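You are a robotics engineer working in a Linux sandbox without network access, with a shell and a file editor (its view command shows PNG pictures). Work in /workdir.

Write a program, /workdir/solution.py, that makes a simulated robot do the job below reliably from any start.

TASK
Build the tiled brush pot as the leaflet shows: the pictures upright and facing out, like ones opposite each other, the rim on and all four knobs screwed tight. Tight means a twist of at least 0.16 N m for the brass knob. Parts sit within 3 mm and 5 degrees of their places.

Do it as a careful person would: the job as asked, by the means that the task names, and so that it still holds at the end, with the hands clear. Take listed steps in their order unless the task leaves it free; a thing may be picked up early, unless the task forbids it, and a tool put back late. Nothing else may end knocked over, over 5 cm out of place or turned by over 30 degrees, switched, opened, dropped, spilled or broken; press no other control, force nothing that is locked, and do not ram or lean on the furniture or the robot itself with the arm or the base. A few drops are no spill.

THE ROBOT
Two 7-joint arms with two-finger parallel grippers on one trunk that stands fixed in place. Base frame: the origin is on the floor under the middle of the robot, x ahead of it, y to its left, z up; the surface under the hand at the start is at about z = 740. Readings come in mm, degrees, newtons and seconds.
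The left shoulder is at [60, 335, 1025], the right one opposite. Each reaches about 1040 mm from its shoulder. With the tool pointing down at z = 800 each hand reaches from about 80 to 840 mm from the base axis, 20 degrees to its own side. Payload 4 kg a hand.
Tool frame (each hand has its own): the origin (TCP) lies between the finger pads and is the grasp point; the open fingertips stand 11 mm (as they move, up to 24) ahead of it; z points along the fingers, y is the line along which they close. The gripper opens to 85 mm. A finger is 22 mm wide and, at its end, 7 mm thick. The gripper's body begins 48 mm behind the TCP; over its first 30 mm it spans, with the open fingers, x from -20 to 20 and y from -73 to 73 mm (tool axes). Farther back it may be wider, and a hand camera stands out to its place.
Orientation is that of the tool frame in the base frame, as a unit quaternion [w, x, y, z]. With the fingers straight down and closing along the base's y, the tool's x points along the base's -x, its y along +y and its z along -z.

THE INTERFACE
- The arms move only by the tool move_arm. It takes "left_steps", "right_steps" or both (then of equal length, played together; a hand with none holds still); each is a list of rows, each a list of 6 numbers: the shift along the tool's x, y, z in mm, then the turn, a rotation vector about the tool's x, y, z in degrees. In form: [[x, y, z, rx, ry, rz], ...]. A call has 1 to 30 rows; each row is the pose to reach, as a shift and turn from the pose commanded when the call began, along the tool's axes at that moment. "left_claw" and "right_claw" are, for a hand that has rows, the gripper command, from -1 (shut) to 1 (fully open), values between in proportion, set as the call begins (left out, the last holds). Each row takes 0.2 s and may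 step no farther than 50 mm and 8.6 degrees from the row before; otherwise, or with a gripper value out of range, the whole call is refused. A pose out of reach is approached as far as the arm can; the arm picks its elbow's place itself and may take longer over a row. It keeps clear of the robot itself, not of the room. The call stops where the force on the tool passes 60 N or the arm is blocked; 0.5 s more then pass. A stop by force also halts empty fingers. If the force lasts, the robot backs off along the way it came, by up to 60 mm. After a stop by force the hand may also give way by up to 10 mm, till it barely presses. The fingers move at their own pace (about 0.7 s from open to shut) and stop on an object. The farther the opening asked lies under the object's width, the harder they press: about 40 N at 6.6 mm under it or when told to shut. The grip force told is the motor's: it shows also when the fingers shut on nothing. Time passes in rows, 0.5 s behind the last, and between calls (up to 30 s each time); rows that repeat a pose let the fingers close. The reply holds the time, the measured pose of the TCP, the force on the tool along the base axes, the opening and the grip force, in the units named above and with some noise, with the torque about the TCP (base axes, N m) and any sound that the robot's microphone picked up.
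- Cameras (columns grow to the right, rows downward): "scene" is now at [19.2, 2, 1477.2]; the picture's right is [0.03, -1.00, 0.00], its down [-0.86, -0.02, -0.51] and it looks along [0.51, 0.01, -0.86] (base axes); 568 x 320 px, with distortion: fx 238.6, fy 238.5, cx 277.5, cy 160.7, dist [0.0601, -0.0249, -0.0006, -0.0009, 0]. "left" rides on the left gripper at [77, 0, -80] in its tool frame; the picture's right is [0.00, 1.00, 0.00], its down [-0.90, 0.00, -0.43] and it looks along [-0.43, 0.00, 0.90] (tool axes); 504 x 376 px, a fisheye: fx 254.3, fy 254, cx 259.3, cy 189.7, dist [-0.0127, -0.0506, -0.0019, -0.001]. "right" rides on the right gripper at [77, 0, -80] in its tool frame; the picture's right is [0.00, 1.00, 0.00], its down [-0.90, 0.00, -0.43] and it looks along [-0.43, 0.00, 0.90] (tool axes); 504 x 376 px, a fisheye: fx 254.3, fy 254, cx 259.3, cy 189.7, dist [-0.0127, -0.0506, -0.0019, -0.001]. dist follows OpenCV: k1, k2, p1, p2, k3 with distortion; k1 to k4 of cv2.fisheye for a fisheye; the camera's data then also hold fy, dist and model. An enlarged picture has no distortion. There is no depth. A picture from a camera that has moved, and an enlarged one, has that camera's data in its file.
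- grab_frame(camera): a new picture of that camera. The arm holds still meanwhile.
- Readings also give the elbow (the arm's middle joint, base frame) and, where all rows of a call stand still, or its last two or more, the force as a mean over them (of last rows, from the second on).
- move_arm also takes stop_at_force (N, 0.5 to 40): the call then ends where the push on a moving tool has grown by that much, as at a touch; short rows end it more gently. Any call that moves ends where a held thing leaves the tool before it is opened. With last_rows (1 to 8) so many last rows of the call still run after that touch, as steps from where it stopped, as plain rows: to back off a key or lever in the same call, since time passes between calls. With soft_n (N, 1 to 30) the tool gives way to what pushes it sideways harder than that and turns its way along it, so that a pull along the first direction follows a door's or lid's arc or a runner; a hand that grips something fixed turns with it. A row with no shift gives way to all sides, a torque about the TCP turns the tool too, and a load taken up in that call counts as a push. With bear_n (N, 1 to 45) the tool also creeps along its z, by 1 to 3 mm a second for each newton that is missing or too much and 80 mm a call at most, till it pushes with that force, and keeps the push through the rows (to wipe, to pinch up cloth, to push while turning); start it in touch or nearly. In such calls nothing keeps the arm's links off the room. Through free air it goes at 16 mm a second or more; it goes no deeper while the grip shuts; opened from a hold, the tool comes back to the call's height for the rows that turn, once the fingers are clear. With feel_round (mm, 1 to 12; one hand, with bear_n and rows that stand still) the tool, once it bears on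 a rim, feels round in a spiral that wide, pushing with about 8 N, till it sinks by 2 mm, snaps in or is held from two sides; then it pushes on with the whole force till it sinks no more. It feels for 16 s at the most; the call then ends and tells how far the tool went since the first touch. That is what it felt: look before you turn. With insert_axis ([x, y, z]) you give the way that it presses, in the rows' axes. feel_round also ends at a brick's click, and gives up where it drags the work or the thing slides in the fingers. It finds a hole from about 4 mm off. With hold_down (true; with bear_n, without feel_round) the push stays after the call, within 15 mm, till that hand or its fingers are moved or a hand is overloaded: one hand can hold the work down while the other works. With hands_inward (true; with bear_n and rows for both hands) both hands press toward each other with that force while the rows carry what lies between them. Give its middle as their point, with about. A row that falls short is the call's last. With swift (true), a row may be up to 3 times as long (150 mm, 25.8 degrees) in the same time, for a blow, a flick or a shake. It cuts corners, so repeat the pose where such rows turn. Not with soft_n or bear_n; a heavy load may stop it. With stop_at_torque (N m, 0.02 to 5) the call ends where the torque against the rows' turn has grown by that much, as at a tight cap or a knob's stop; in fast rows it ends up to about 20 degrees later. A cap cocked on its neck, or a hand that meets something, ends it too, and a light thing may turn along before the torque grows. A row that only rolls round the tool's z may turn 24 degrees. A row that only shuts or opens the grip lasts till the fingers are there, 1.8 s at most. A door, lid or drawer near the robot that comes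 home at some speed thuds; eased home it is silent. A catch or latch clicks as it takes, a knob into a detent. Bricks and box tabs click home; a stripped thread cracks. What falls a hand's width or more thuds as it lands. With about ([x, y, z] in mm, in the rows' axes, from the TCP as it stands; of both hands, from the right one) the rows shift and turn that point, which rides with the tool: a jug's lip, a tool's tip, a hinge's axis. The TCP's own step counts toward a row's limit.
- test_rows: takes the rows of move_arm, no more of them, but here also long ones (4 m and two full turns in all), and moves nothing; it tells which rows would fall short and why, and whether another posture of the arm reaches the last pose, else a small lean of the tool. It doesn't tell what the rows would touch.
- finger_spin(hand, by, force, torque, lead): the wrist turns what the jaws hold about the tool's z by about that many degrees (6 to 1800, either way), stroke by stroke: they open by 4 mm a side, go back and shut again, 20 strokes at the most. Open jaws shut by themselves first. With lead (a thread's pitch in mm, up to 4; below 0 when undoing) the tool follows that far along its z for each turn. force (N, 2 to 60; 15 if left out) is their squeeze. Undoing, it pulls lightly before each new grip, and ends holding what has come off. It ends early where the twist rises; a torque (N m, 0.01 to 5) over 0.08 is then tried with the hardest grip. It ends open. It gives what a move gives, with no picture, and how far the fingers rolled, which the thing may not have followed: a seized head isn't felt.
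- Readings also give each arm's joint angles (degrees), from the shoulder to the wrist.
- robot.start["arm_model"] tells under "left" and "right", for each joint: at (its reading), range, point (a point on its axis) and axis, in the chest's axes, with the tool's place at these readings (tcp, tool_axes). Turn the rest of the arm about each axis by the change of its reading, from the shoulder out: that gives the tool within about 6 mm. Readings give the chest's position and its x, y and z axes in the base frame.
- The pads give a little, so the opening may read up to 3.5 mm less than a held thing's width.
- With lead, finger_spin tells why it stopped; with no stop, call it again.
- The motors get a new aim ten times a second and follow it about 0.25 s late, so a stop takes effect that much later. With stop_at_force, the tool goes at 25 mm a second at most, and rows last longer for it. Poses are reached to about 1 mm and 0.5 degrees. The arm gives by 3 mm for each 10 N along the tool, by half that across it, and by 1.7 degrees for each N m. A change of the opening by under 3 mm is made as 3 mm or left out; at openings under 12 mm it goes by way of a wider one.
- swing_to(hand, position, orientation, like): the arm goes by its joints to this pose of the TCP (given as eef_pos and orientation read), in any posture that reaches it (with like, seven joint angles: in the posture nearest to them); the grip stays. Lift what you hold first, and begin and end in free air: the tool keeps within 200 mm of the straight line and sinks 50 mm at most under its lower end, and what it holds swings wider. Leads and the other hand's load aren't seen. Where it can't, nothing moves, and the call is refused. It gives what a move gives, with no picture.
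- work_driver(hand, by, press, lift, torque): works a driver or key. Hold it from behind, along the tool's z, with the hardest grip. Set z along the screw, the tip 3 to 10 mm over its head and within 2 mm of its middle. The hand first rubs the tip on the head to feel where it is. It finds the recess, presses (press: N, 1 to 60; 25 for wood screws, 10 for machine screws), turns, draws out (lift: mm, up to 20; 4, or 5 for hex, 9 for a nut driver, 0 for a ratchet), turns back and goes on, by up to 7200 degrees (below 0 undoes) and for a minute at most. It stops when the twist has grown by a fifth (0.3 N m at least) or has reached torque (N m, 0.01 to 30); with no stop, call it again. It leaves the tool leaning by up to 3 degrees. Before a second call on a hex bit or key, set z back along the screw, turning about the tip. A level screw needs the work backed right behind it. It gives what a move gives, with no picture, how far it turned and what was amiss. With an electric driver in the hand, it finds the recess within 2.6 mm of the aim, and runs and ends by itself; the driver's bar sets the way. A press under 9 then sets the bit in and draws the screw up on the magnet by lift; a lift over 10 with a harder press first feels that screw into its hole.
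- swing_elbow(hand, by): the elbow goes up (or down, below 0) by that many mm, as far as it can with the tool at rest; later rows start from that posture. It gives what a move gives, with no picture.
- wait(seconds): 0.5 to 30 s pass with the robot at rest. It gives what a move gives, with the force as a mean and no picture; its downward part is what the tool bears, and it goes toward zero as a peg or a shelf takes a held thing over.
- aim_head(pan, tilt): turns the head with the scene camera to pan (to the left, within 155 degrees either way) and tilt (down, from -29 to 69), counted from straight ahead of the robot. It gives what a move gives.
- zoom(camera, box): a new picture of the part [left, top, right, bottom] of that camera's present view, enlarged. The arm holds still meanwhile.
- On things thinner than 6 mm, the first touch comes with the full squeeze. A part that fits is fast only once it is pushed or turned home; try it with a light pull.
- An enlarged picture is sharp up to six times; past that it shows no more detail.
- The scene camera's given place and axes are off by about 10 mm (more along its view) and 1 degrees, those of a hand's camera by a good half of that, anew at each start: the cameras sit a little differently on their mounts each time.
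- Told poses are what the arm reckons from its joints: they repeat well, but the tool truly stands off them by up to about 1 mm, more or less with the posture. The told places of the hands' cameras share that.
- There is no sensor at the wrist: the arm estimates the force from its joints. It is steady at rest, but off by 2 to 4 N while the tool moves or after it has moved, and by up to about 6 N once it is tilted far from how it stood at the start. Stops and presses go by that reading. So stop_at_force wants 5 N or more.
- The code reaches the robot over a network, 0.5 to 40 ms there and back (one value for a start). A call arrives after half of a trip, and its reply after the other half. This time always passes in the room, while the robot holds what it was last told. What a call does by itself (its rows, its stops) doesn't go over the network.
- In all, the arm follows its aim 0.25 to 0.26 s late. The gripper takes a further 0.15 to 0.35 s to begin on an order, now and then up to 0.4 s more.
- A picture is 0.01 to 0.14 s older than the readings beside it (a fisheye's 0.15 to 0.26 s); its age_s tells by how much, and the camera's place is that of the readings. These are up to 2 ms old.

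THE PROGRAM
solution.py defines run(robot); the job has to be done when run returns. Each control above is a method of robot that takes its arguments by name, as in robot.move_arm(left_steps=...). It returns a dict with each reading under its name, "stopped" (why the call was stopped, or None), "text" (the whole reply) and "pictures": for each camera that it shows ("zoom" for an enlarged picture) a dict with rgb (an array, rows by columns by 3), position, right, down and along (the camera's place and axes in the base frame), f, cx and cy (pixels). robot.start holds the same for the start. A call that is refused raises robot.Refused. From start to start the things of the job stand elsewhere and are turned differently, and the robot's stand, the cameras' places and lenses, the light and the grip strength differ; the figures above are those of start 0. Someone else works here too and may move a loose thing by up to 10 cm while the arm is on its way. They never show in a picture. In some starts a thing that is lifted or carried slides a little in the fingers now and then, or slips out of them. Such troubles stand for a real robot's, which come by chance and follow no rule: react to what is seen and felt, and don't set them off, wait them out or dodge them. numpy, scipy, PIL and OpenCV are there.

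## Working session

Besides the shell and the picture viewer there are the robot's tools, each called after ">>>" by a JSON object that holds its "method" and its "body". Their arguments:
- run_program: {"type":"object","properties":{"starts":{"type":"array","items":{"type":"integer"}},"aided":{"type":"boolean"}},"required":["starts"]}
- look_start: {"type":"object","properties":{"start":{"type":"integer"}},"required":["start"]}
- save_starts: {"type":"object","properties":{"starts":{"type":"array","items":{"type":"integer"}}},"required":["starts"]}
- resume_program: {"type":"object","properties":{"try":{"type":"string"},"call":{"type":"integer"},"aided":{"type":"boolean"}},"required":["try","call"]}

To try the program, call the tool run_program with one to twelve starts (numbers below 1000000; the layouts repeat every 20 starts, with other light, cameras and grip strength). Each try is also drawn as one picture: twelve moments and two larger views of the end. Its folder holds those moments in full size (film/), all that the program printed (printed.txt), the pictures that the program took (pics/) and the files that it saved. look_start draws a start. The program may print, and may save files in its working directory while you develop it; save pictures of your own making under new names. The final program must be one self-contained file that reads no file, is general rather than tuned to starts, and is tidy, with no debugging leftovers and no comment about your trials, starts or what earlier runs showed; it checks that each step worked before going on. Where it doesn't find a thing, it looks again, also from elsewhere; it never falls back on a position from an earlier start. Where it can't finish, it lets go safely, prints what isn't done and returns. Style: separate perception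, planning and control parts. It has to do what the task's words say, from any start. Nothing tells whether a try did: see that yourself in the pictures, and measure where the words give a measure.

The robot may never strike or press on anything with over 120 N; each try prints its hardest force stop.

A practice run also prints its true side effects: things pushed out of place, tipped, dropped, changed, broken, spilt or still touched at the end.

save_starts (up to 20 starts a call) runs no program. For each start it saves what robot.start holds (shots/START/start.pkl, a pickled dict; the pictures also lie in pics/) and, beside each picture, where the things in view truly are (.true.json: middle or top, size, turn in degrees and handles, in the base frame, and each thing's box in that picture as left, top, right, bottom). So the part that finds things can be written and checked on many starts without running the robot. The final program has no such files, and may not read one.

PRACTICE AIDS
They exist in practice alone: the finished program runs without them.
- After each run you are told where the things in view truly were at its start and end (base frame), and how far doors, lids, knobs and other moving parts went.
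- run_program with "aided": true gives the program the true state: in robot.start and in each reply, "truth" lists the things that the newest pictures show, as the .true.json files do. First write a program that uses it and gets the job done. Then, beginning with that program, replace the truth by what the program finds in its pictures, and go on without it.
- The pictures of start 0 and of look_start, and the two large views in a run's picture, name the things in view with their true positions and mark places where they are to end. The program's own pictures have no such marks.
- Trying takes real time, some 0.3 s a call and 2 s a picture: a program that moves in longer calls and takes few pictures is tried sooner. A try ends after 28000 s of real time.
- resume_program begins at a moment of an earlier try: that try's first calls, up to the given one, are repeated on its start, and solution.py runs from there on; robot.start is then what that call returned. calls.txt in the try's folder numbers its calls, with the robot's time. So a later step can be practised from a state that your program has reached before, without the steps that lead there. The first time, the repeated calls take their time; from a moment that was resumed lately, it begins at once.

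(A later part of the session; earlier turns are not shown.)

```bash
cd /workdir && ls && wc -l src/*.py && cat src/job.py
```

```text
armdev.py
base_lib.py
build.py
dev.py
dump.py
ed.py
ev.sh
final_a.py
final_b.py
final_c.py
final_d.py
final_e.py
fl.py
held.py
held_cases.pkl
lay.py
layouts.pkl
lg.sh
log.txt
m.png
m2.png
main.py
meas.py
mont.py
pics
probe009.py
pv.py
runs
scenes.pkl
shots
solution.py
src
src_014
src_016
src_a
src_b
src_c
src_d
src_e
start0
sur.py
sv.py
t0.py
t1.py
t10.py
t11.py
t12.py
t13.py
t14.py
t15.py
t16.py
t17.py
t18.py
t19.py
t2.py
t20.py
t21.py
t22.py
t23.py
t24.py
t25.py
t26.py
t27.py
t28.py
t29.py
t3.py
t30.py
t31.py
t32.py
t33.py
t34.py
t35.py
t36.py
t37.py
t38.py
t39.py
t4.py
t40.py
t41.py
t42.py
t43.py
t44.py
t45.py
t46.py
t47.py
t48.py
t49.py
t5.py
t50.py
t51.py
t52.py
t53.py
t54.py
t55.py
t56.py
t57.py
t58.py
t59.py
t6.py
t60.py
t61.py
t62.py
t7.py
t70.py
t71.py
t72.py
t73.npy
t73.py
t74.py
t75.py
t76.py
t77.py
t8.py
t9.py
tab.py
v
    51 src/arm0.py
   274 src/control.py
    94 src/debug.py
   286 src/edges.py
    26 src/exp1.py
    12 src/exp10.py
     4 src/exp11.py
    12 src/exp12.py
    10 src/exp13.py
     1 src/exp14.py
    49 src/exp15.py
    15 src/exp16.py
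     9 src/exp17.py
    31 src/exp18.py
    43 src/exp2.py
    11 src/exp3.py
    33 src/exp4.py
    34 src/exp5.py
    32 src/exp6.py
    30 src/exp7.py
    35 src/exp8.py
    13 src/exp9.py
   107 src/geometry.py
     7 src/head.py
   629 src/job.py
   322 src/parts.py
   386 src/planning.py
   172 src/regrip.py
   252 src/strays.py
   161 src/survey.py
  3141 total


# ======================================================================================
# The job, 1: keeping track of the table
# ======================================================================================

KIT = {'post': 4, 'tile': 4, 'rim': 1, 'knob': 4}
HOLDERS = {'stand': 'post', 'rack': 'tile'}
SURVEY_BOX = [110, 0, 410, 270]


class Bench:
    """The two arms and what they have seen of the table."""

    def __init__(self, robot):
        link = Link(robot)
        self.arms = {hand: Arm(link, hand) for hand in SIDES}
        self.calibrated = set()
        self.active = None
        self.surveys = 0
        self.base = None
        self.mounted = {}  # by kind and place; posed in the frame of the pot's base
        self.fixtures, self.loose = [], []
        self.leads = []  # parts as they were last seen, before they went missing

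    @property
    def pot(self):
        if self.base is None:
            return []
        return [self.base, *(part.at(self.base.pose @ part.pose) for part in self.mounted.values())]

    def surroundings(self, without=None):
        return [part for part in self.fixtures + self.loose if part is not without]

    def things(self, without=None):
        return self.surroundings(without) + self.pot

    def missing(self, kind):
        """How many parts of a kind are neither in the pot, nor in a hand, nor seen on the table."""
        known = [*self.mounted.values(), *self.loose, *(arm.load for arm in self.arms.values() if arm.load)]
        return KIT[kind] - sum(part.kind == kind for part in known)

    def free_places(self, kind):
        return [place for place in range(KIT[kind]) if (kind, place) not in self.mounted]

    def go(self, arm, goal, still=2):
        """Move one arm through free air, with the other one out of the way."""
        for other in self.arms.values():
            if not other.load and (other is not arm or other.is_contorted or other.is_stuck):
                self.park(other)
        self.active = arm.hand
        arm.travel(goal, Solids(self.things()), still)

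    def park(self, arm):
        goal = rest_pose(arm.hand)
        if arm.is_contorted or arm.is_stuck:
            arm.glide(within_reach(arm.hand, at_height(arm.pose, CRUISE_Z)))
            arm.is_stuck = False
            if arm.pose[2, 3] > CRUISE_Z - 80:
                arm.swing(goal)
        if arm.miss(goal)[0] > 10:
            arm.travel(goal, Solids(self.things()), still=0)
            if arm.is_askew:
                arm.swing(goal)

    def survey(self, arm, tools):
        views = []
        for tool in tools:
            self.go(arm, tool)
            views.append(arm.snap(SURVEY_BOX, arm.occluders()))
        return views

    def take_stock(self):
        """Look over the whole table, see what is still where it was, and search for the rest."""
        attempt, self.surveys = self.surveys, self.surveys + 1
        views = {hand: self.survey(self.arms[hand], survey_poses(hand, attempt))
                 for hand in sorted(SIDES, key=lambda hand: hand != self.active)}
        every_view = sum(views.values(), [])
        self.find_pot(every_view)
        self.find_fixtures(every_view)
        for hand in reversed(views):
            if hand not in self.calibrated:
                self.calibrate(self.arms[hand], views[hand])
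        for holder in self.fixtures:
            if holder.kind in HOLDERS:
                holder.pose = fitted(holder, every_view, ON_TABLE, self.things(without=holder))[1].pose
        for part in list(self.loose):
            if fitted(part, every_view, NEARLY, self.things(without=part))[0] < 0.2:
                self.lose_track_of(part)
        if attempt == 0:
            for kind in ('rim', 'knob'):
                self.loose += self.lying_flat(kind, every_view)
        for holder in self.fixtures:
            if holder.kind in HOLDERS:
                self.inspect(holder, HOLDERS[holder.kind])
        for kind in KIT:
            self.search(kind, every_view)

    def find_pot(self, views):
        if self.mounted and self.follow_pot(views):
            return
        base = TableMap(views).take('base')
        if base is None:
            raise Mishap('the base of the pot is not to be seen')
        quarters = round((yaw_of(self.base.pose) - yaw_of(base.pose)) / 90) if self.base else 0
        self.base = base.at(base.pose @ upright(0, 0, 0, 90 * quarters))
        if len(self.calibrated) == len(self.arms):
            self.follow_pot(views)

    def follow_pot(self, views):
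        """Bring the pot's place up to date; tells whether the views show it near where it was."""
        whole = match_near_first(self.pot, views, (UNMOVED, ON_TABLE), self.surroundings())
        base, *mounted = (part.at(whole.motion @ part.pose) for part in self.pot)
        alone = match([base], views, UNMOVED, self.surroundings() + mounted)
        if not whole.found and (whole.support < 0.12 or alone.support < 0.28):
            return False
        self.base.pose = alone.motion @ base.pose if alone.found else base.pose
        return True

    def find_fixtures(self, views):
        """The holders and the leaflet; one that the table's map does not show is taken to be where it was."""
        table = TableMap(views).without([self.base])
        found = {part.kind: part for part in self.fixtures}
        for kind in HOLDERS:
            known = found.get(kind)
            if known and match([known], views, UNMOVED, self.things(without=known)).found:
                table.without([known])
            else:
                found[kind] = table.take(kind) or known
        table.take('rim')
        found['leaflet'] = table.take_leaflet() or found.get('leaflet')
        self.fixtures = list(filter(None, found.values()))

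    def calibrate(self, arm, earlier_views):
        """Learn how the hand's camera sits on its mount, by viewing the base from all round."""
        views = []
        for tool in circling_poses(arm.hand, self.base):
            self.go(arm, tool)
            views.append(arm.look_at([self.base], 18))
        result = calibration(views, self.base, self.surroundings())
        if result is None:
            raise Mishap('the views of the base do not agree')
        arm.lens.error, self.base.pose = result
        self.calibrated.add(arm.hand)
        for view in earlier_views:
            view.camera = view.camera @ arm.lens.error

    def lying_flat(self, kind, views):
        """The rim or the knobs that the table's map shows besides the known things, as if they were upright."""
        table = TableMap(views, self.things()).without(self.things())
        rims = [table.take('rim')] if self.missing('rim') else []
        parts = {'rim': rims, 'knob': table.take_knobs(self.missing('knob'))}.get(kind, [])
        return [fitted(part, views, ON_TABLE, self.things())[1] for part in parts if part]

    def inspect(self, holder, kind):
        """Find out what stands in a holder, looking from its near end and, if need be, from its far end."""
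        row = [Part(kind, holder.pose @ upright(0, y, HOLDER_TOP)) for y in HOLDER_PLACES]
        for eye in sorted(transform(holder.pose, [(0, -150, 330), (0, 150, 330)]), key=lambda eye: eye[0]):
            unknown = [place for place in row if all(flat_distance(place.pose, part.pose) > 15 for part in self.loose)]
            if not unknown or not self.missing(kind):
                return
            arm, tool = viewpoint(self.arms.values(), eye, np.concatenate([place.corners for place in unknown]), self.active)[1]
            self.go(arm, tool)
            for place in unknown:
                if self.missing(kind):
                    others = [holder, *(other for other in row if other is not place)]
                    self.loose += filter(None, [identify(place, arm.look_at([place], 8), others)])

    def lose_track_of(self, part):
        self.loose = [other for other in self.loose if other is not part]
        self.leads = [part, *self.leads[:3]]

    def search(self, kind, views):
        """Find the missing parts of a kind: where they were last seen, in the pot, or wherever they have fallen."""
        leads = [part for part in self.leads if part.kind == kind]

        def strays(some_views):
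            return [guess for guess in guess_strays(kind, some_views, self.things()) if not self.is_known(guess)]

        def round_last_place():
            arm = min(self.arms.values(), key=lambda arm: np.linalg.norm(leads[0].middle - shoulder(arm.hand)))
            return strays(self.survey(arm, glancing_poses(arm.hand, leads[0].middle)) + views[::2]) + leads

        sources = [lambda: still_there(leads, views, self.things()),
                   lambda: guess_seated(kind, self.free_places(kind), self.base, views, self.things()),
                   lambda: strays(views)[:4] + self.lying_flat(kind, views),
                   lambda: round_last_place()[:5] if leads else []]
        for source in sources:
            for guess in source() if self.missing(kind) else ():
                if self.missing(kind) and not self.is_known(guess):
                    self.examine(guess)

    def is_known(self, part):
        """Whether something that is known already fills the part's place."""
        known = self.loose + self.pot[1:]
        solids, alike = Solids(known), [other.middle for other in known if other.kind == part.kind]
        overlaps = solids.clearance(part.middle[None]) < 0 or solids.clearance(part.skin) < -4
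        return overlaps or any(np.linalg.norm(part.middle - one) < 14 for one in alike)

    def examine(self, guess):
        """Look closely from several sides and take note of the part that is there; tells whether there is one."""
        views = []
        for arm, tool in close_viewpoints(self.arms.values(), guess, self.active, self.things()):
            self.go(arm, tool)
            views.append(arm.look_at([guess], 15))
        part = recognise(guess, views, self.things())
        if part is None or self.is_known(part):
            return False
        place, seat = seat_of(part, self.base) or (None, None)
        if place in self.free_places(part.kind) and (part.picture or part.kind != 'tile'):
            self.mounted[part.kind, place] = part.at(seat)
        else:
            self.loose.append(part)
        return True


# ======================================================================================
# The job, 2: building the pot
# ======================================================================================

SEATED = {'post': 2.2, 'tile': 9.0, 'rim': 6.0, 'knob': 2.2}  # how near its seat a part has to come to rest
SUNK = {'post': 7.0, 'tile': 7.0, 'rim': 7.0, 'knob': 3.0}
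NUDGES = [(0, 0, 0), (1.2, 0, 0), (-1.2, 0, 0), (0, 1.2, 1), (0, -1.2, -1)]  # along the tool's x and y, and in yaw
THREAD = 360 * (ROD_TIP - KNOB_SINK - RIM_SEAT - RIM_HEIGHT)  # degrees that take a knob down to the rim, at 1 mm pitch
FREE_TURNING = 6 * STROKE  # a knob surely runs freely this far
TIGHT = 0.16  # N m, as the task asks
SNUG = 0.2  # N m
KNOB_FLATS = 8  # as the fingers feel them
LAST_TWISTS = (0.21, 0.26, 0.3)  # N m
LIGHT_GRIP, HARDEST_GRIP = 15.0, 60.0  # N
MOST_STEPS = 120
MOST_SETBACKS = 10
SETBACKS = (Mishap, ValueError, cv2.error)  # the last two come of pictures that show too little to reckon with


@dataclass
class Screwing:
    """How far a knob has come on its rod."""
    turned: float = 0.0
    run_down: bool = False
    snug: bool = False
    twist: float = 0.0  # N m, the most that it has borne


class Builder:
    def __init__(self, robot):
        self.bench = Bench(robot)
        self.knobs = [Screwing() for _ in range(4)]
        self.setbacks = 0  # since the pot last grew
        self.pulls = 0
        self.random = np.random.default_rng(0)

    def whim(self):
        """A little chance in the costs of plans, so that one that has failed is not tried over and over."""
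        return self.random.uniform(0, 2.0 * np.clip(self.setbacks - 1, 0, 5))

    def steps_left(self):
        """What the leaflet still asks for, in its order: each entry is a kind, a picture and the places open to it."""
        mounted, free = self.bench.mounted, self.bench.free_places
        pictures = {place: part.picture for (kind, place), part in mounted.items() if kind == 'tile'}
        fish_sides = {(place + (picture == 'flower')) % 2 for place, picture in pictures.items()} or {0, 1}
        steps = [('post', None, free('post')),
                 ('tile', 'fish', [place for place in free('tile') if place % 2 in fish_sides]),
                 ('tile', 'flower', [place for place in free('tile') if place % 2 not in fish_sides or len(fish_sides) == 2]),
                 ('rim', None, free('rim')),
                 ('twist', None, [place for kind, place in mounted if kind == 'knob' and self.knobs[place].twist < TIGHT]),
                 ('knob', None, free('knob'))]
        return [step for step in steps if step[2]]

    def build(self):
        """Work through the steps, looking anew after each mishap, till they are done or nothing helps."""
        in_doubt = True
        for _ in range(MOST_STEPS):
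            if not self.steps_left() or self.setbacks > MOST_SETBACKS:
                return
            try:
                if in_doubt:
                    self.free_hands()
                    self.bench.take_stock()
                    in_doubt = self.prepare()
                else:
                    self.do_step(*self.steps_left()[0])
            except SETBACKS as mishap:
< truncated lines 432-472 >
...):
                self.set_right(knob)

    def draw_base_nearer(self):
        """Draw the base by one of its rods if another is barely in reach; tells whether that was done."""
        bench = self.bench
        is_far = screwing_stretch(bench.base) > EASY_STRETCH
        plan = plan_pull(bench.base, Solids(bench.surroundings())) if is_far and self.pulls < 2 else None
        if plan is None:
            return False
        hand, grip, shift = plan
        arm, self.pulls = bench.arms[hand], self.pulls + 1
        arm.set_opening(24)
        bench.go(arm, raised(grip, 40))
        if not arm.feel_to(grip, 8.0, 5.0):
            arm.set_opening(0)
            arm.glide(shifted(grip, shift), step=3.0, stop_at_force=20.0)
            arm.set_opening(24)
        arm.glide(raised(arm.pose, 40), step=10.0)
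        return True

    def do_step(self, kind, picture, places):
        bench = self.bench
        if kind == 'twist':
            self.screw(places[0])
            return
        parts = [part for part in bench.loose if part.kind == kind and part.picture in (picture, None)]
        if not parts:
            raise Mishap(f'no {picture or kind} part is to be seen')
        ready = [part for part in parts if tilt_of(part.pose) < 5 and part.picture == picture]
        if any(self.set_right(part) for part in parts if part not in ready):
            return
        in_the_way = [part for part in ready if flat_distance(part.pose, bench.base.pose) < 85]
        if not any(self.bring(some, places) for some in (in_the_way, ready) if some):
            raise Mishap(f'no {kind} can be brought to the pot')

    def bring(self, parts, places):
        """Mount one of the upright parts, or else move one to a better spot; tells whether there is a way to."""
        bench = self.bench
        plans = [plan_transfer(parts, place, bench.base, bench.things(), bench.active, self.whim) for place in places]
        plans = [plan for plan in plans if plan[1]]
        if not plans:
            return any(self.set_right(part) for part in parts)
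        transfer = max(plans, key=lambda plan: plan[0])[1]
        if self.pick(transfer):
            self.mount(bench.arms[transfer.hand], transfer.place, transfer.seat)
        return True

    def pick(self, transfer):
        """Take a part; tells False if a close look shows it so different that the plan must be made anew."""
        bench, arm, part = self.bench, self.bench.arms[transfer.hand], transfer.part
        handling = HANDLING[part.kind]
        arm.set_opening(handling.opening)
        bench.go(arm, raised(part.pose @ transfer.grasp, handling.look_from))
        seen = locate(part, arm.look_at([part], 12), bench.things(without=part))
        if seen is None:
            bench.lose_track_of(part)
            raise Mishap(f'the {part.kind} is not where it was')
        turned, part.pose = abs(yaw_of(inverse(part.pose) @ seen)) > 20, seen
        goal = part.pose @ transfer.grasp
        if turned or np.isinf(strain(arm.hand, goal)):
            return False
        arm.glide(raised(goal, handling.look_from - 15))
        bench.lose_track_of(part)
        arm.take(part, transfer.grasp, handling.width)
        arm.glide(raised(arm.pose, handling.lift), step=12.0, still=2)
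        arm.check_load()
        return True

    def hover(self, arm, seat):
        """The tool's pose that holds its load well above a seat."""
        return raised(self.bench.base.pose @ seat @ inverse(arm.load.pose), HANDLING[arm.load.kind].hover)

    def carry_low(self, arm, seat):
        """Bring the held part near the pot at a height from which a fall does no harm."""
        beside = pose_beside_pot(arm, self.hover(arm, seat), self.bench.base, Solids(self.bench.things()))
        if beside is not None:
            self.bench.go(arm, beside, still=0)

    def sight(self, arm, seat):
        """Go near the seat and look at the pot and at the held part."""
        bench = self.bench
        for _ in range(3):
            bench.go(arm, sighting_pose(arm, self.hover(arm, seat), bench.base))
            if bench.follow_pot([arm.look_at(bench.pot, 10)]):
                arm.check_load()
                return
            bench.find_pot(bench.survey(arm, glancing_poses(arm.hand, arm.pose[:3, 3])))
        raise Mishap('the pot is not to be made out')

    def mount(self, arm, place, seat):
        """Put the held part in its seat, let go and see that it is there."""
        bench, part = self.bench, arm.load
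        handling = HANDLING[part.kind]
        self.carry_low(arm, seat)
        series = [[nudge] for nudge in NUDGES] if part.kind == 'tile' else [NUDGES]
        for attempt, nudges in enumerate([NUDGES[:1], *series]):
            self.sight(arm, seat)
            if attempt and part.kind == 'tile' and arm.load_has_turned():
                raise Mishap('the tile has turned in the fingers')
            hover = self.hover(arm, seat)
            arm.glide(hover)
            if self.lower(arm, bench.base.pose @ seat, nudges):
                break
            arm.glide(hover, step=12.0)
        else:
            raise Mishap(f'the {part.kind} does not go into its seat')
        arm.release(handling.opening)
        placed = part.at(bench.base.pose @ seat)
        if part.kind == 'knob':
            self.knobs[place] = Screwing()
        else:
            arm.glide(raised(arm.pose, handling.look_from), still=2)
            clearness, seen = fitted(placed, [arm.look_at([placed], 10)], IN_HOLDER, bench.things())
            if clearness < 0.25 or seat_of(seen, bench.base) is None:
                self.find_again(placed)
                return
        bench.mounted[part.kind, place] = part.at(seat)
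        arm.lost, self.setbacks = None, 0

    def find_again(self, part):
        if not self.bench.examine(part):
            raise Mishap(f'the {part.kind} is not where it was put')

    @staticmethod
    def lower(arm, seat, nudges):
        """Lower the held part into a seat, trying a little aside where it catches; tells whether it got home."""
        kind = arm.load.kind
        handling = HANDLING[kind]
        height = handling.entry + 3
        for x, y, yaw in nudges:
            aside = turn([0, 0, tool_yaw(arm.pose)]) @ (-x, y, 0)
            aim = shifted(seat, aside) @ upright(0, 0, 0, yaw * (kind != 'knob'))
            if not Builder.descend(arm, aim, height):
                arm.glide(raised(aim, handling.hover) @ inverse(arm.load.pose), step=12.0)
                return False
            gap = arm.carried()[0].pose[2, 3] - seat[2, 3]
            if gap > SEATED[kind]:
                arm.check_load()
                gap = arm.carried()[0].pose[2, 3] - seat[2, 3]
            if gap < SEATED[kind]:
                return gap > -SUNK[kind]
            height = gap + 4
            arm.glide(raised(arm.pose, 5), step=10.0)
        return False

    @staticmethod
    def descend(arm, seat, height):
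        """Take the held part from a height over a seat down to its first touch; tells whether there was one."""
        goal, foot = seat @ inverse(arm.load.pose), arm.load.pose[:3, 3]
        if arm.load.kind == 'tile':
            over, dipped, pushed, level, entered = groove_entry(arm.hand, arm.load, seat)
            arm.home_in(over, foot)
            if arm.feel_to(dipped, TOUCH, 2.0):
                return True
            arm.glide(pushed, step=2.0)
            arm.glide(level, step=2.0)
            stages = [(entered, 2.0)]
        else:
            arm.home_in(raised(goal, height), foot)
            stages = [(raised(goal, height - 10), 2.0)] if height > 10 else []
        if height > 21:
            stages.append((raised(goal, 10), 5.0))
        return any(arm.feel_to(tool, TOUCH, step) for tool, step in [*stages, (raised(goal, -8), 2.0)])

    def set_right(self, part):
        """Take a part from where it is and put it down so that it is easier to use; tells whether there is a way to."""
        bench = self.bench
        for arm in bench.arms.values():
            bench.park(arm)
        for plan in itertools.islice(plan_regrips(part, bench.things(without=part), self.whim), 20):
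            arm, pick, put = bench.arms[plan.hand], part.pose @ plan.grasp, plan.rest @ plan.grasp
            ready = backed(pick, APPROACH)
            if arm.can_reach([at_height(ready, CRUISE_Z), ready, pick, raised(pick, 100), raised(put, 100), put]):
                break
        else:
            return False
        arm.set_opening(plan.width + FINGER_ROOM)
        bench.go(arm, ready)
        bench.lose_track_of(part)
        clearness, part = fitted(part, [arm.look_at([part], 12)], NEARLY, bench.things())
        if clearness < 0.2:
            raise Mishap(f'the {part.kind} is not where it was')
        arm.glide(backed(part.pose @ plan.grasp, APPROACH - 10))
        arm.take(part, plan.grasp, plan.width)
        arm.glide(raised(arm.pose, 20), step=8.0, still=2)
        self.put_down(arm)
        return True

    def put_down(self, arm):
        """Stand or lay the held part on a free spot, and look how it has come to rest."""
        bench = self.bench
        arm.check_load()
        rests = plan_rests(arm.hand, arm.pose, arm.load, round(arm.opening), free_spots(bench.things()), Solids(bench.things()))
        for _, rest in itertools.islice(rests, 20):
            put = rest @ inverse(arm.load.pose)
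            if arm.can_reach([raised(arm.pose, 100), raised(put, 100), put]):
                break
        else:
            rest = rest_as_held(arm.hand, arm.carried()[0], free_spots(bench.things()))
        bench.go(arm, raised(rest @ inverse(arm.load.pose), 40))
        seen = arm.check_load()
        put = rest @ inverse(arm.load.pose)
        arm.glide(raised(put, 10 if seen else 40), step=10.0)
        arm.set_down(raised(put, -10))
        bench.loose.append(arm.lost)
        bench.go(arm, within_reach(arm.hand, tool_pose(at_height(arm.pose, 980)[:3, 3], tool_yaw(arm.pose))))
        part, arm.lost = arm.lost, None
        bench.lose_track_of(part)
        self.find_again(part)

    def screw(self, place):
        """Take a knob one stage further: down its rod, on till it is snug, or through its last twists."""
        arm, start, end, pot_has_turned = self.reach_knob(place)
        knob = self.knobs[place]
        if not knob.run_down:
            self.run_down(arm, knob, start, end)
        elif not knob.snug and not (pot_has_turned and knob.turned > THREAD):
            self.spin_down(arm, knob)
        else:
            knob.twist = self.tighten(arm)
            knob.snug = knob.twist >= TIGHT
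            self.setbacks = 0 if knob.snug else self.setbacks + 1
        arm.set_opening(HANDLING['knob'].opening)
        arm.glide(within_reach(arm.hand, raised(arm.pose, HANDLING['knob'].look_from), EASY_STRETCH))

    def reach_knob(self, place):
        """Look at a knob on its rod and set the open fingers beside it.

        Gives the arm, the ends of its stroke, and whether the pot has turned since it was last seen.
        """
        bench, handling = self.bench, HANDLING['knob']
        held = bench.mounted['knob', place]
        held.pose = at_height(held.pose, ROD_TIP - KNOB_SINK - min(self.knobs[place].turned, THREAD) / 360)
        knob = held.at(bench.base.pose @ held.pose)
        arm = plan_screwing(bench.arms.values(), knob, bench.active)
        if arm is None:
            raise Mishap('neither arm reaches the knob')
        arm.set_opening(handling.opening)
        bench.go(arm, within_reach(arm.hand, raised(screwing_poses(arm.hand, knob)[0], handling.look_from), EASY_STRETCH))
        before = bench.base.pose
        if not bench.follow_pot([arm.look_at(bench.pot, 10)]):
            raise Mishap('the pot is not where it was')
        knob = held.at(bench.base.pose @ held.pose)
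        if locate(knob, arm.look_at([knob], 10), (), (ON_ROD,)) is None:
            del bench.mounted['knob', place]
            bench.lose_track_of(knob)
            raise Mishap('the knob is not on its rod')
        start, end = screwing_poses(arm.hand, knob)
        arm.glide(raised(start, 15))
        arm.home_in(start, np.zeros(3))
        if arm.miss(start)[0] > 4:
            raise Mishap('the fingers do not get beside the knob')
        return arm, start, end, difference(before, bench.base.pose)[1] > 4

    @staticmethod
    def run_down(arm, knob, start, end):
        """Long strokes of the wrist, for as long as the knob is sure to turn freely."""
        before = knob.turned
        while not knob.run_down:
            arm.set_opening(0)
            goal, left, stalls = raised(end, (before - knob.turned - STROKE) / 360), STROKE, 0
            while left > 20 and stalls < 2:
                yaw = arm.yaw
                arm.roll(goal, -left, stop_at_torque=0.3)
                left -= yaw - arm.yaw
                knob.turned += yaw - arm.yaw
                stalls = stalls + 1 if yaw - arm.yaw < 15 else 0
            knob.run_down = stalls == 2 or knob.turned > FREE_TURNING - 60
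            arm.set_opening(HANDLING['knob'].opening)
            if not knob.run_down:
                arm.roll(raised(start, (before - knob.turned) / 360), STROKE - left)
                arm.home_in(raised(start, (before - knob.turned) / 360), np.zeros(3))

    @staticmethod
    def spin_down(arm, knob):
        """Short strokes, shorter still towards the rim, till the twist has risen in several of them running."""
        if knob.turned > THREAD + 4 * 360:
            raise Mishap('the knob does not come tight')
        risen, far_enough = 0, max(THREAD + 30, knob.turned + 30)
        while risen or knob.turned < far_enough:
            rolled, reached = arm.spin(120 if knob.turned < THREAD - 270 and not risen else 15, SNUG, LIGHT_GRIP)
            knob.turned += rolled if reached else max(rolled, 5)
            risen = risen + 1 if reached else 0
            if risen == (2 if knob.turned > THREAD - 100 else 4):
                knob.snug = True
                return

    @staticmethod
    def tighten(arm):
        """Turn a snug knob by its flats, ever harder, till the grip or the pot gives; tells what twist it bore."""
        if abs(arm.find_flats(KNOB_FLATS) - HANDLING['knob'].width) > 2:
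            raise Mishap('the fingers did not shut on the knob')
        return max(itertools.takewhile(lambda torque: arm.spin(12, torque, HARDEST_GRIP)[1], LAST_TWISTS), default=0.0)


def run(robot):
    builder = Builder(robot)
    builder.build()
    builder.finish()
    if not builder.steps_left():
        print(f'The pot is built; its knobs bore twists of {[knob.twist for knob in builder.knobs]} N m.')
    for kind, picture, places in builder.steps_left():
        count = min(len(places), 2) if picture else len(places)
        name = f'{picture} tile' if picture else kind
        print(f'Not done: {count} knob(s) not tight.' if kind == 'twist' else f'Not done: {count} {name}(s) not in place.')
```

```bash
cd /workdir && cat src/control.py
```

```text
# ======================================================================================
# Control: moving one arm, gripping and taking pictures
# ======================================================================================

ROWS_PER_CALL = 28
ROW_SWING = 7.4
ROW_ROLL = 12.0
TOUCH = 6.0  # N


class Mishap(Exception):
    """A step did not go as planned; the table has to be looked at anew."""


class Refusal(Mishap):
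    """The robot would not take a call, and nothing has moved."""


class Link:
    """The robot and its newest readings."""

    def __init__(self, robot):
        self.robot = robot
        self.readings = robot.start

    def call(self, name, **arguments):
        try:
            reply = getattr(self.robot, name)(**arguments)
        except self.robot.Refused as refusal:
            raise Refusal(f'{name} was refused: {refusal}') from refusal
        if 'left_eef_pos' in reply:
            self.readings = reply
        return reply


class Arm:
    def __init__(self, link, hand):
        self.link, self.hand = link, hand
        self.lens = Lens(link.readings['pictures'][hand], self.pose)
        self.load = None  # the held part, posed in the tool frame
        self.gripped = None  # the same, as it was before any sliding
        self.lost = None  # where the last part was let go of or lost
        self.is_stuck = False  # its last move through free air fell short

    def reading(self, name):
        return self.link.readings[f'{self.hand}_{name}']

    @property
    def pose(self):
        w, x, y, z = self.reading('orientation')
        return pose(self.reading('eef_pos'), Rotation.from_quat([x, y, z, w]).as_matrix())

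    @property
    def yaw(self):
        return wound_yaw(self.hand, self.pose, 180 - self.reading('joint angles')[6])

    @property
    def opening(self):
        return self.reading('grip_width')

    def gripper(self, tool=None):
        return Part('gripper', self.pose if tool is None else tool, gripper_shape(round(self.opening)))

    def carried(self, tool=None):
        """The held part in the base frame, as a list of one or none."""
        return [self.load.at((self.pose if tool is None else tool) @ self.load.pose)] if self.load else []

    def occluders(self, tool=None):
        return [self.gripper(tool), *self.carried(tool)]

    @property
    def body(self):
        """The gripper and its load, in the tool frame."""
        return Solids(self.occluders(np.eye(4)))

    def rows(self, poses):
        steps = [inverse(self.pose) @ tool for tool in poses]
        return {f'{self.hand}_steps': [[float(value) for value in np.r_[step[:3, 3], turn_vector(step)]] for step in steps]}

    def send(self, poses, **options):
        """One call through the poses; tells why it was stopped, if it was."""
        stopped = self.link.call('move_arm', **self.rows(poses), **options)['stopped']
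        if self.load and (self.opening < 2.5 or 'left the tool' in (stopped or '')):
            kind = self.load.kind
            self.release(HANDLING[kind].opening)
            raise Mishap(f'the {kind} slipped out of the fingers')
        return stopped

    def can_reach(self, goals):
        """Whether the joints would let the arm go through the poses in turn."""
        poses, yaw = [self.pose], self.yaw
        for goal in goals:
            goal_yaw = wound_yaw(self.hand, goal, winding(self.hand, goal))
            poses += rows_along([poses[-1], *line(poses[-1], yaw, goal, goal_yaw)], 200.0, 60.0)
            yaw = goal_yaw
        try:
            return 'every row is in reach' in self.link.call('test_rows', **self.rows(poses[1:]))['text']
        except Refusal:
            return False

    def follow(self, path, step, still=0, **options):
        """Go along closely spaced poses, in as many calls as that takes."""
        rows = rows_along([self.pose, *path], step, ROW_SWING)
        size = int(np.ceil(len(rows) / np.ceil(len(rows) / ROWS_PER_CALL)))
        for first in range(0, len(rows), size):
            pause = rows[-1:] * still if first + size >= len(rows) else []
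            stopped = self.send(rows[first:first + size] + pause, **options)
            if stopped:
                return stopped
        return None

    def glide(self, goal, step=20.0, still=0, **options):
        """A straight move."""
        path = line(self.pose, self.yaw, goal, self.yaw + wrap(tool_yaw(goal) - self.yaw), step / 4)
        return self.follow(path, step, still, **options)

    def feel_to(self, goal, force, step):
        """A slow straight move that ends at a touch; tells whether there was one.

        The force reading drifts as the arm moves, so a touch counts only if the tool then gets no farther.
        """
        for _ in range(6):
            before = self.pose
            if not self.glide(goal, step, stop_at_force=force):
                return False
            if self.miss(before)[0] < 1.5:
                break
            step = 2.0 if self.reading('force')[2] > force / 2 else step
            if self.reading('force')[2] > 2 * force:
                break
        return True

    def miss(self, goal):
        return difference(goal, self.pose)

    def travel(self, goal, solids, still=2):
        """A move through free air, over whatever is in the way."""
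        def plan():
            return route(self.hand, self.pose, self.yaw, goal, self.body, solids, 32 if self.load else 20)

        stretches = plan()
        if stretches is None and room(self.pose, self.body, solids) < TIGHT_GAP:
            self.feel_to(way_out(self.hand, self.pose, self.body, solids), 10.0, 5.0)
            stretches = plan()
        if stretches is None:
            raise Mishap(f'there is no clear way for the {self.hand} arm')
        for stretch in stretches:
            sinks = self.pose[2, 3] - stretch[-1][2, 3] > 2 * flat_distance(self.pose, stretch[-1])
            stopped = self.follow(stretch, 25.0 if sinks else 42.0, still if stretch is stretches[-1] else 0)
            distance, angle = self.miss(stretch[-1])
            self.is_stuck = bool(stopped) or distance > 8 or angle > 4
            if self.is_stuck:
                raise Mishap(f'the {self.hand} arm did not arrive: {stopped or "out of reach"}')

    def home_in(self, goal, point):
        """Come down on a pose till a point that rides with the tool is right over its place."""
        for _ in range(4):
            self.glide(goal, step=10.0)
            if np.linalg.norm((transform(self.pose, point) - transform(goal, point))[:2]) < 0.5:
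                return

    def set_opening(self, width):
        if abs(width - self.opening) > 3:
            self.send([self.pose], **{f'{self.hand}_claw': float(np.clip(width / 42.5 - 1, -1, 1))})

    def take(self, part, grasp, width):
        """Come in along the fingers from just short of a grasp and shut them on the part."""
        goal, opening = part.pose @ grasp, self.opening
        if self.feel_to(goal, 8.0, 5.0) and self.miss(goal)[0] > 3:
            self.glide(backed(goal, APPROACH))
            raise Mishap(f'the fingers met something on the way to the {part.kind}')
        self.set_opening(0)
        if abs(self.opening - width) > 2:
            self.set_opening(opening)
            self.glide(backed(goal, APPROACH))
            raise Mishap(f'the fingers did not shut on the {part.kind}')
        self.load = self.gripped = part.at(centred_in_fingers(inverse(self.pose) @ part.pose, grasp))

    def release(self, width):
        self.lost, self.load = self.carried()[0], None
        self.set_opening(width)

    def set_down(self, lowest):
        """Lower the held part till it rests on something, let go and draw the fingers back."""
        self.feel_to(lowest, TOUCH, 2.0)
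        self.glide(raised(self.pose, 0.5))
        self.release(self.opening + FINGER_ROOM)
        self.glide(backed(self.pose, APPROACH), step=10.0)

    def roll(self, goal, degrees, **options):
        """Turn about the tool's own axis, by about that much, while drifting to the goal."""
        path = line(self.pose, self.yaw, goal, self.yaw + degrees + wrap(tool_yaw(goal) - self.yaw - degrees))
        return self.send(rows_along([self.pose, *path], 10.0, ROW_ROLL), **options)

    def spin(self, degrees, torque, squeeze):
        """Let the wrist turn what is between the fingers; tells how far it rolled and whether it reached the torque."""
        reply = self.link.call('finger_spin', hand=self.hand, by=degrees, torque=torque, force=squeeze, lead=1.0)
        return reply['fingers rolled'], 'torque' in (reply['stopped'] or '')

    def find_flats(self, sides):
        """Try the grip at several turns of the wrist and stop just short of where it is narrowest; tells its mean width."""
        start, opening = self.pose, self.opening
        angles, widths = np.linspace(0, 360 / sides, 6, endpoint=False), []
        for angle in angles:
            self.glide(start @ upright(0, 0, 0, angle))
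            self.set_opening(0)
            widths.append(self.opening)
            self.set_opening(opening)
        narrowest = np.angle(-np.exp(1j * sides * np.radians(angles)) @ widths, deg=True) % 360 / sides
        self.glide(start @ upright(0, 0, 0, narrowest - 2.5), still=1)
        return np.mean(widths)

    @property
    def is_contorted(self):
        joints = self.reading('joint angles')
        return abs(joints[0]) > 105 or joints[1] < -5 or abs(joints[2]) > 125 or abs(joints[4]) > 120 or joints[5] < 0

    @property
    def is_askew(self):
        """Whether the elbow has drifted from its place over the line from shoulder to wrist."""
        joints = self.reading('joint angles')
        return joints[1] < 0 or abs(joints[2]) > 45

    def swing(self, goal):
        """Go by the joints to a pose in free air, arriving with the elbow up; stay if that cannot be done."""
        x, y, z, w = Rotation.from_matrix(goal[:3, :3]).as_quat()
        heading = -SIDES[self.hand] * bearing(wrist_offset(self.hand, goal))
        like = [heading, 20, 0, 90, 0, 70, 180 - winding(self.hand, goal)]
        with contextlib.suppress(Refusal):
            self.link.call('swing_to', hand=self.hand, position=goal[:3, 3].tolist(),
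                           orientation=[float(value) for value in (w, x, y, z)], like=[float(value) for value in like])

    def snap(self, box, occluders):
        return self.lens.view(self.link.call('zoom', camera=self.hand, box=box)['pictures']['zoom'], occluders)

    def picture_of(self, parts, margin, occluders):
        points = np.concatenate([transform(part.pose, part.shape.points) for part in parts])
        seen = self.lens.sees(self.pose, points, occluders)
        return self.snap(self.lens.box_around(self.pose, points[seen] if seen.any() else points, margin), occluders)

    def look_at(self, parts, margin):
        """An enlarged picture of what the gripper and its load leave in sight of the parts."""
        return self.picture_of(parts, margin, self.occluders())

    def spot_load(self, pivots, slides, slack):
        """The held part as a picture shows it, or None; it may have turned between the pads and slid down."""
        turned = [self.pose @ pose(rotation=turn([0, pivot, 0])) @ self.gripped.pose for pivot in pivots]
        guesses = self.carried() + [self.load.at(raised(one, -slide)) for one in turned for slide in slides]
        fingers = Part('gripper', self.pose, fingers_shape(self.opening))
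        seen = match_held(guesses, slack, self.picture_of(guesses, 10, [fingers]), self.pose)
        return self.load.at(inverse(self.pose) @ seen.motion @ guesses[0].pose) if seen.found else None

    def check_load(self):
        """See how far the held part has slid; tells whether it was made out.

        A tile shows only its edge, which is easily taken for things behind it, so it is allowed little leeway.
        """
        kind = self.load.kind
        seen = self.spot_load([0], np.arange(0, HANDLING[kind].slide, 5), IN_FINGERS if kind == 'tile' else SLIPPED)
        self.load = seen or self.load
        return seen is not None

    def load_has_turned(self):
        """Whether a touch has turned the held tile between the pads; if so, its pose is brought roughly up to date.

        Only turns that leave its side in the camera's sight are tried, as its top alone fits almost anywhere.
        """
        seen = self.spot_load(range(-16, 25, 8), range(-22, 23, 11), SLIPPED)
        if seen is None or difference(seen.pose, self.load.pose)[1] < 3:
            return False
        self.load = self.gripped = seen
        return True
```

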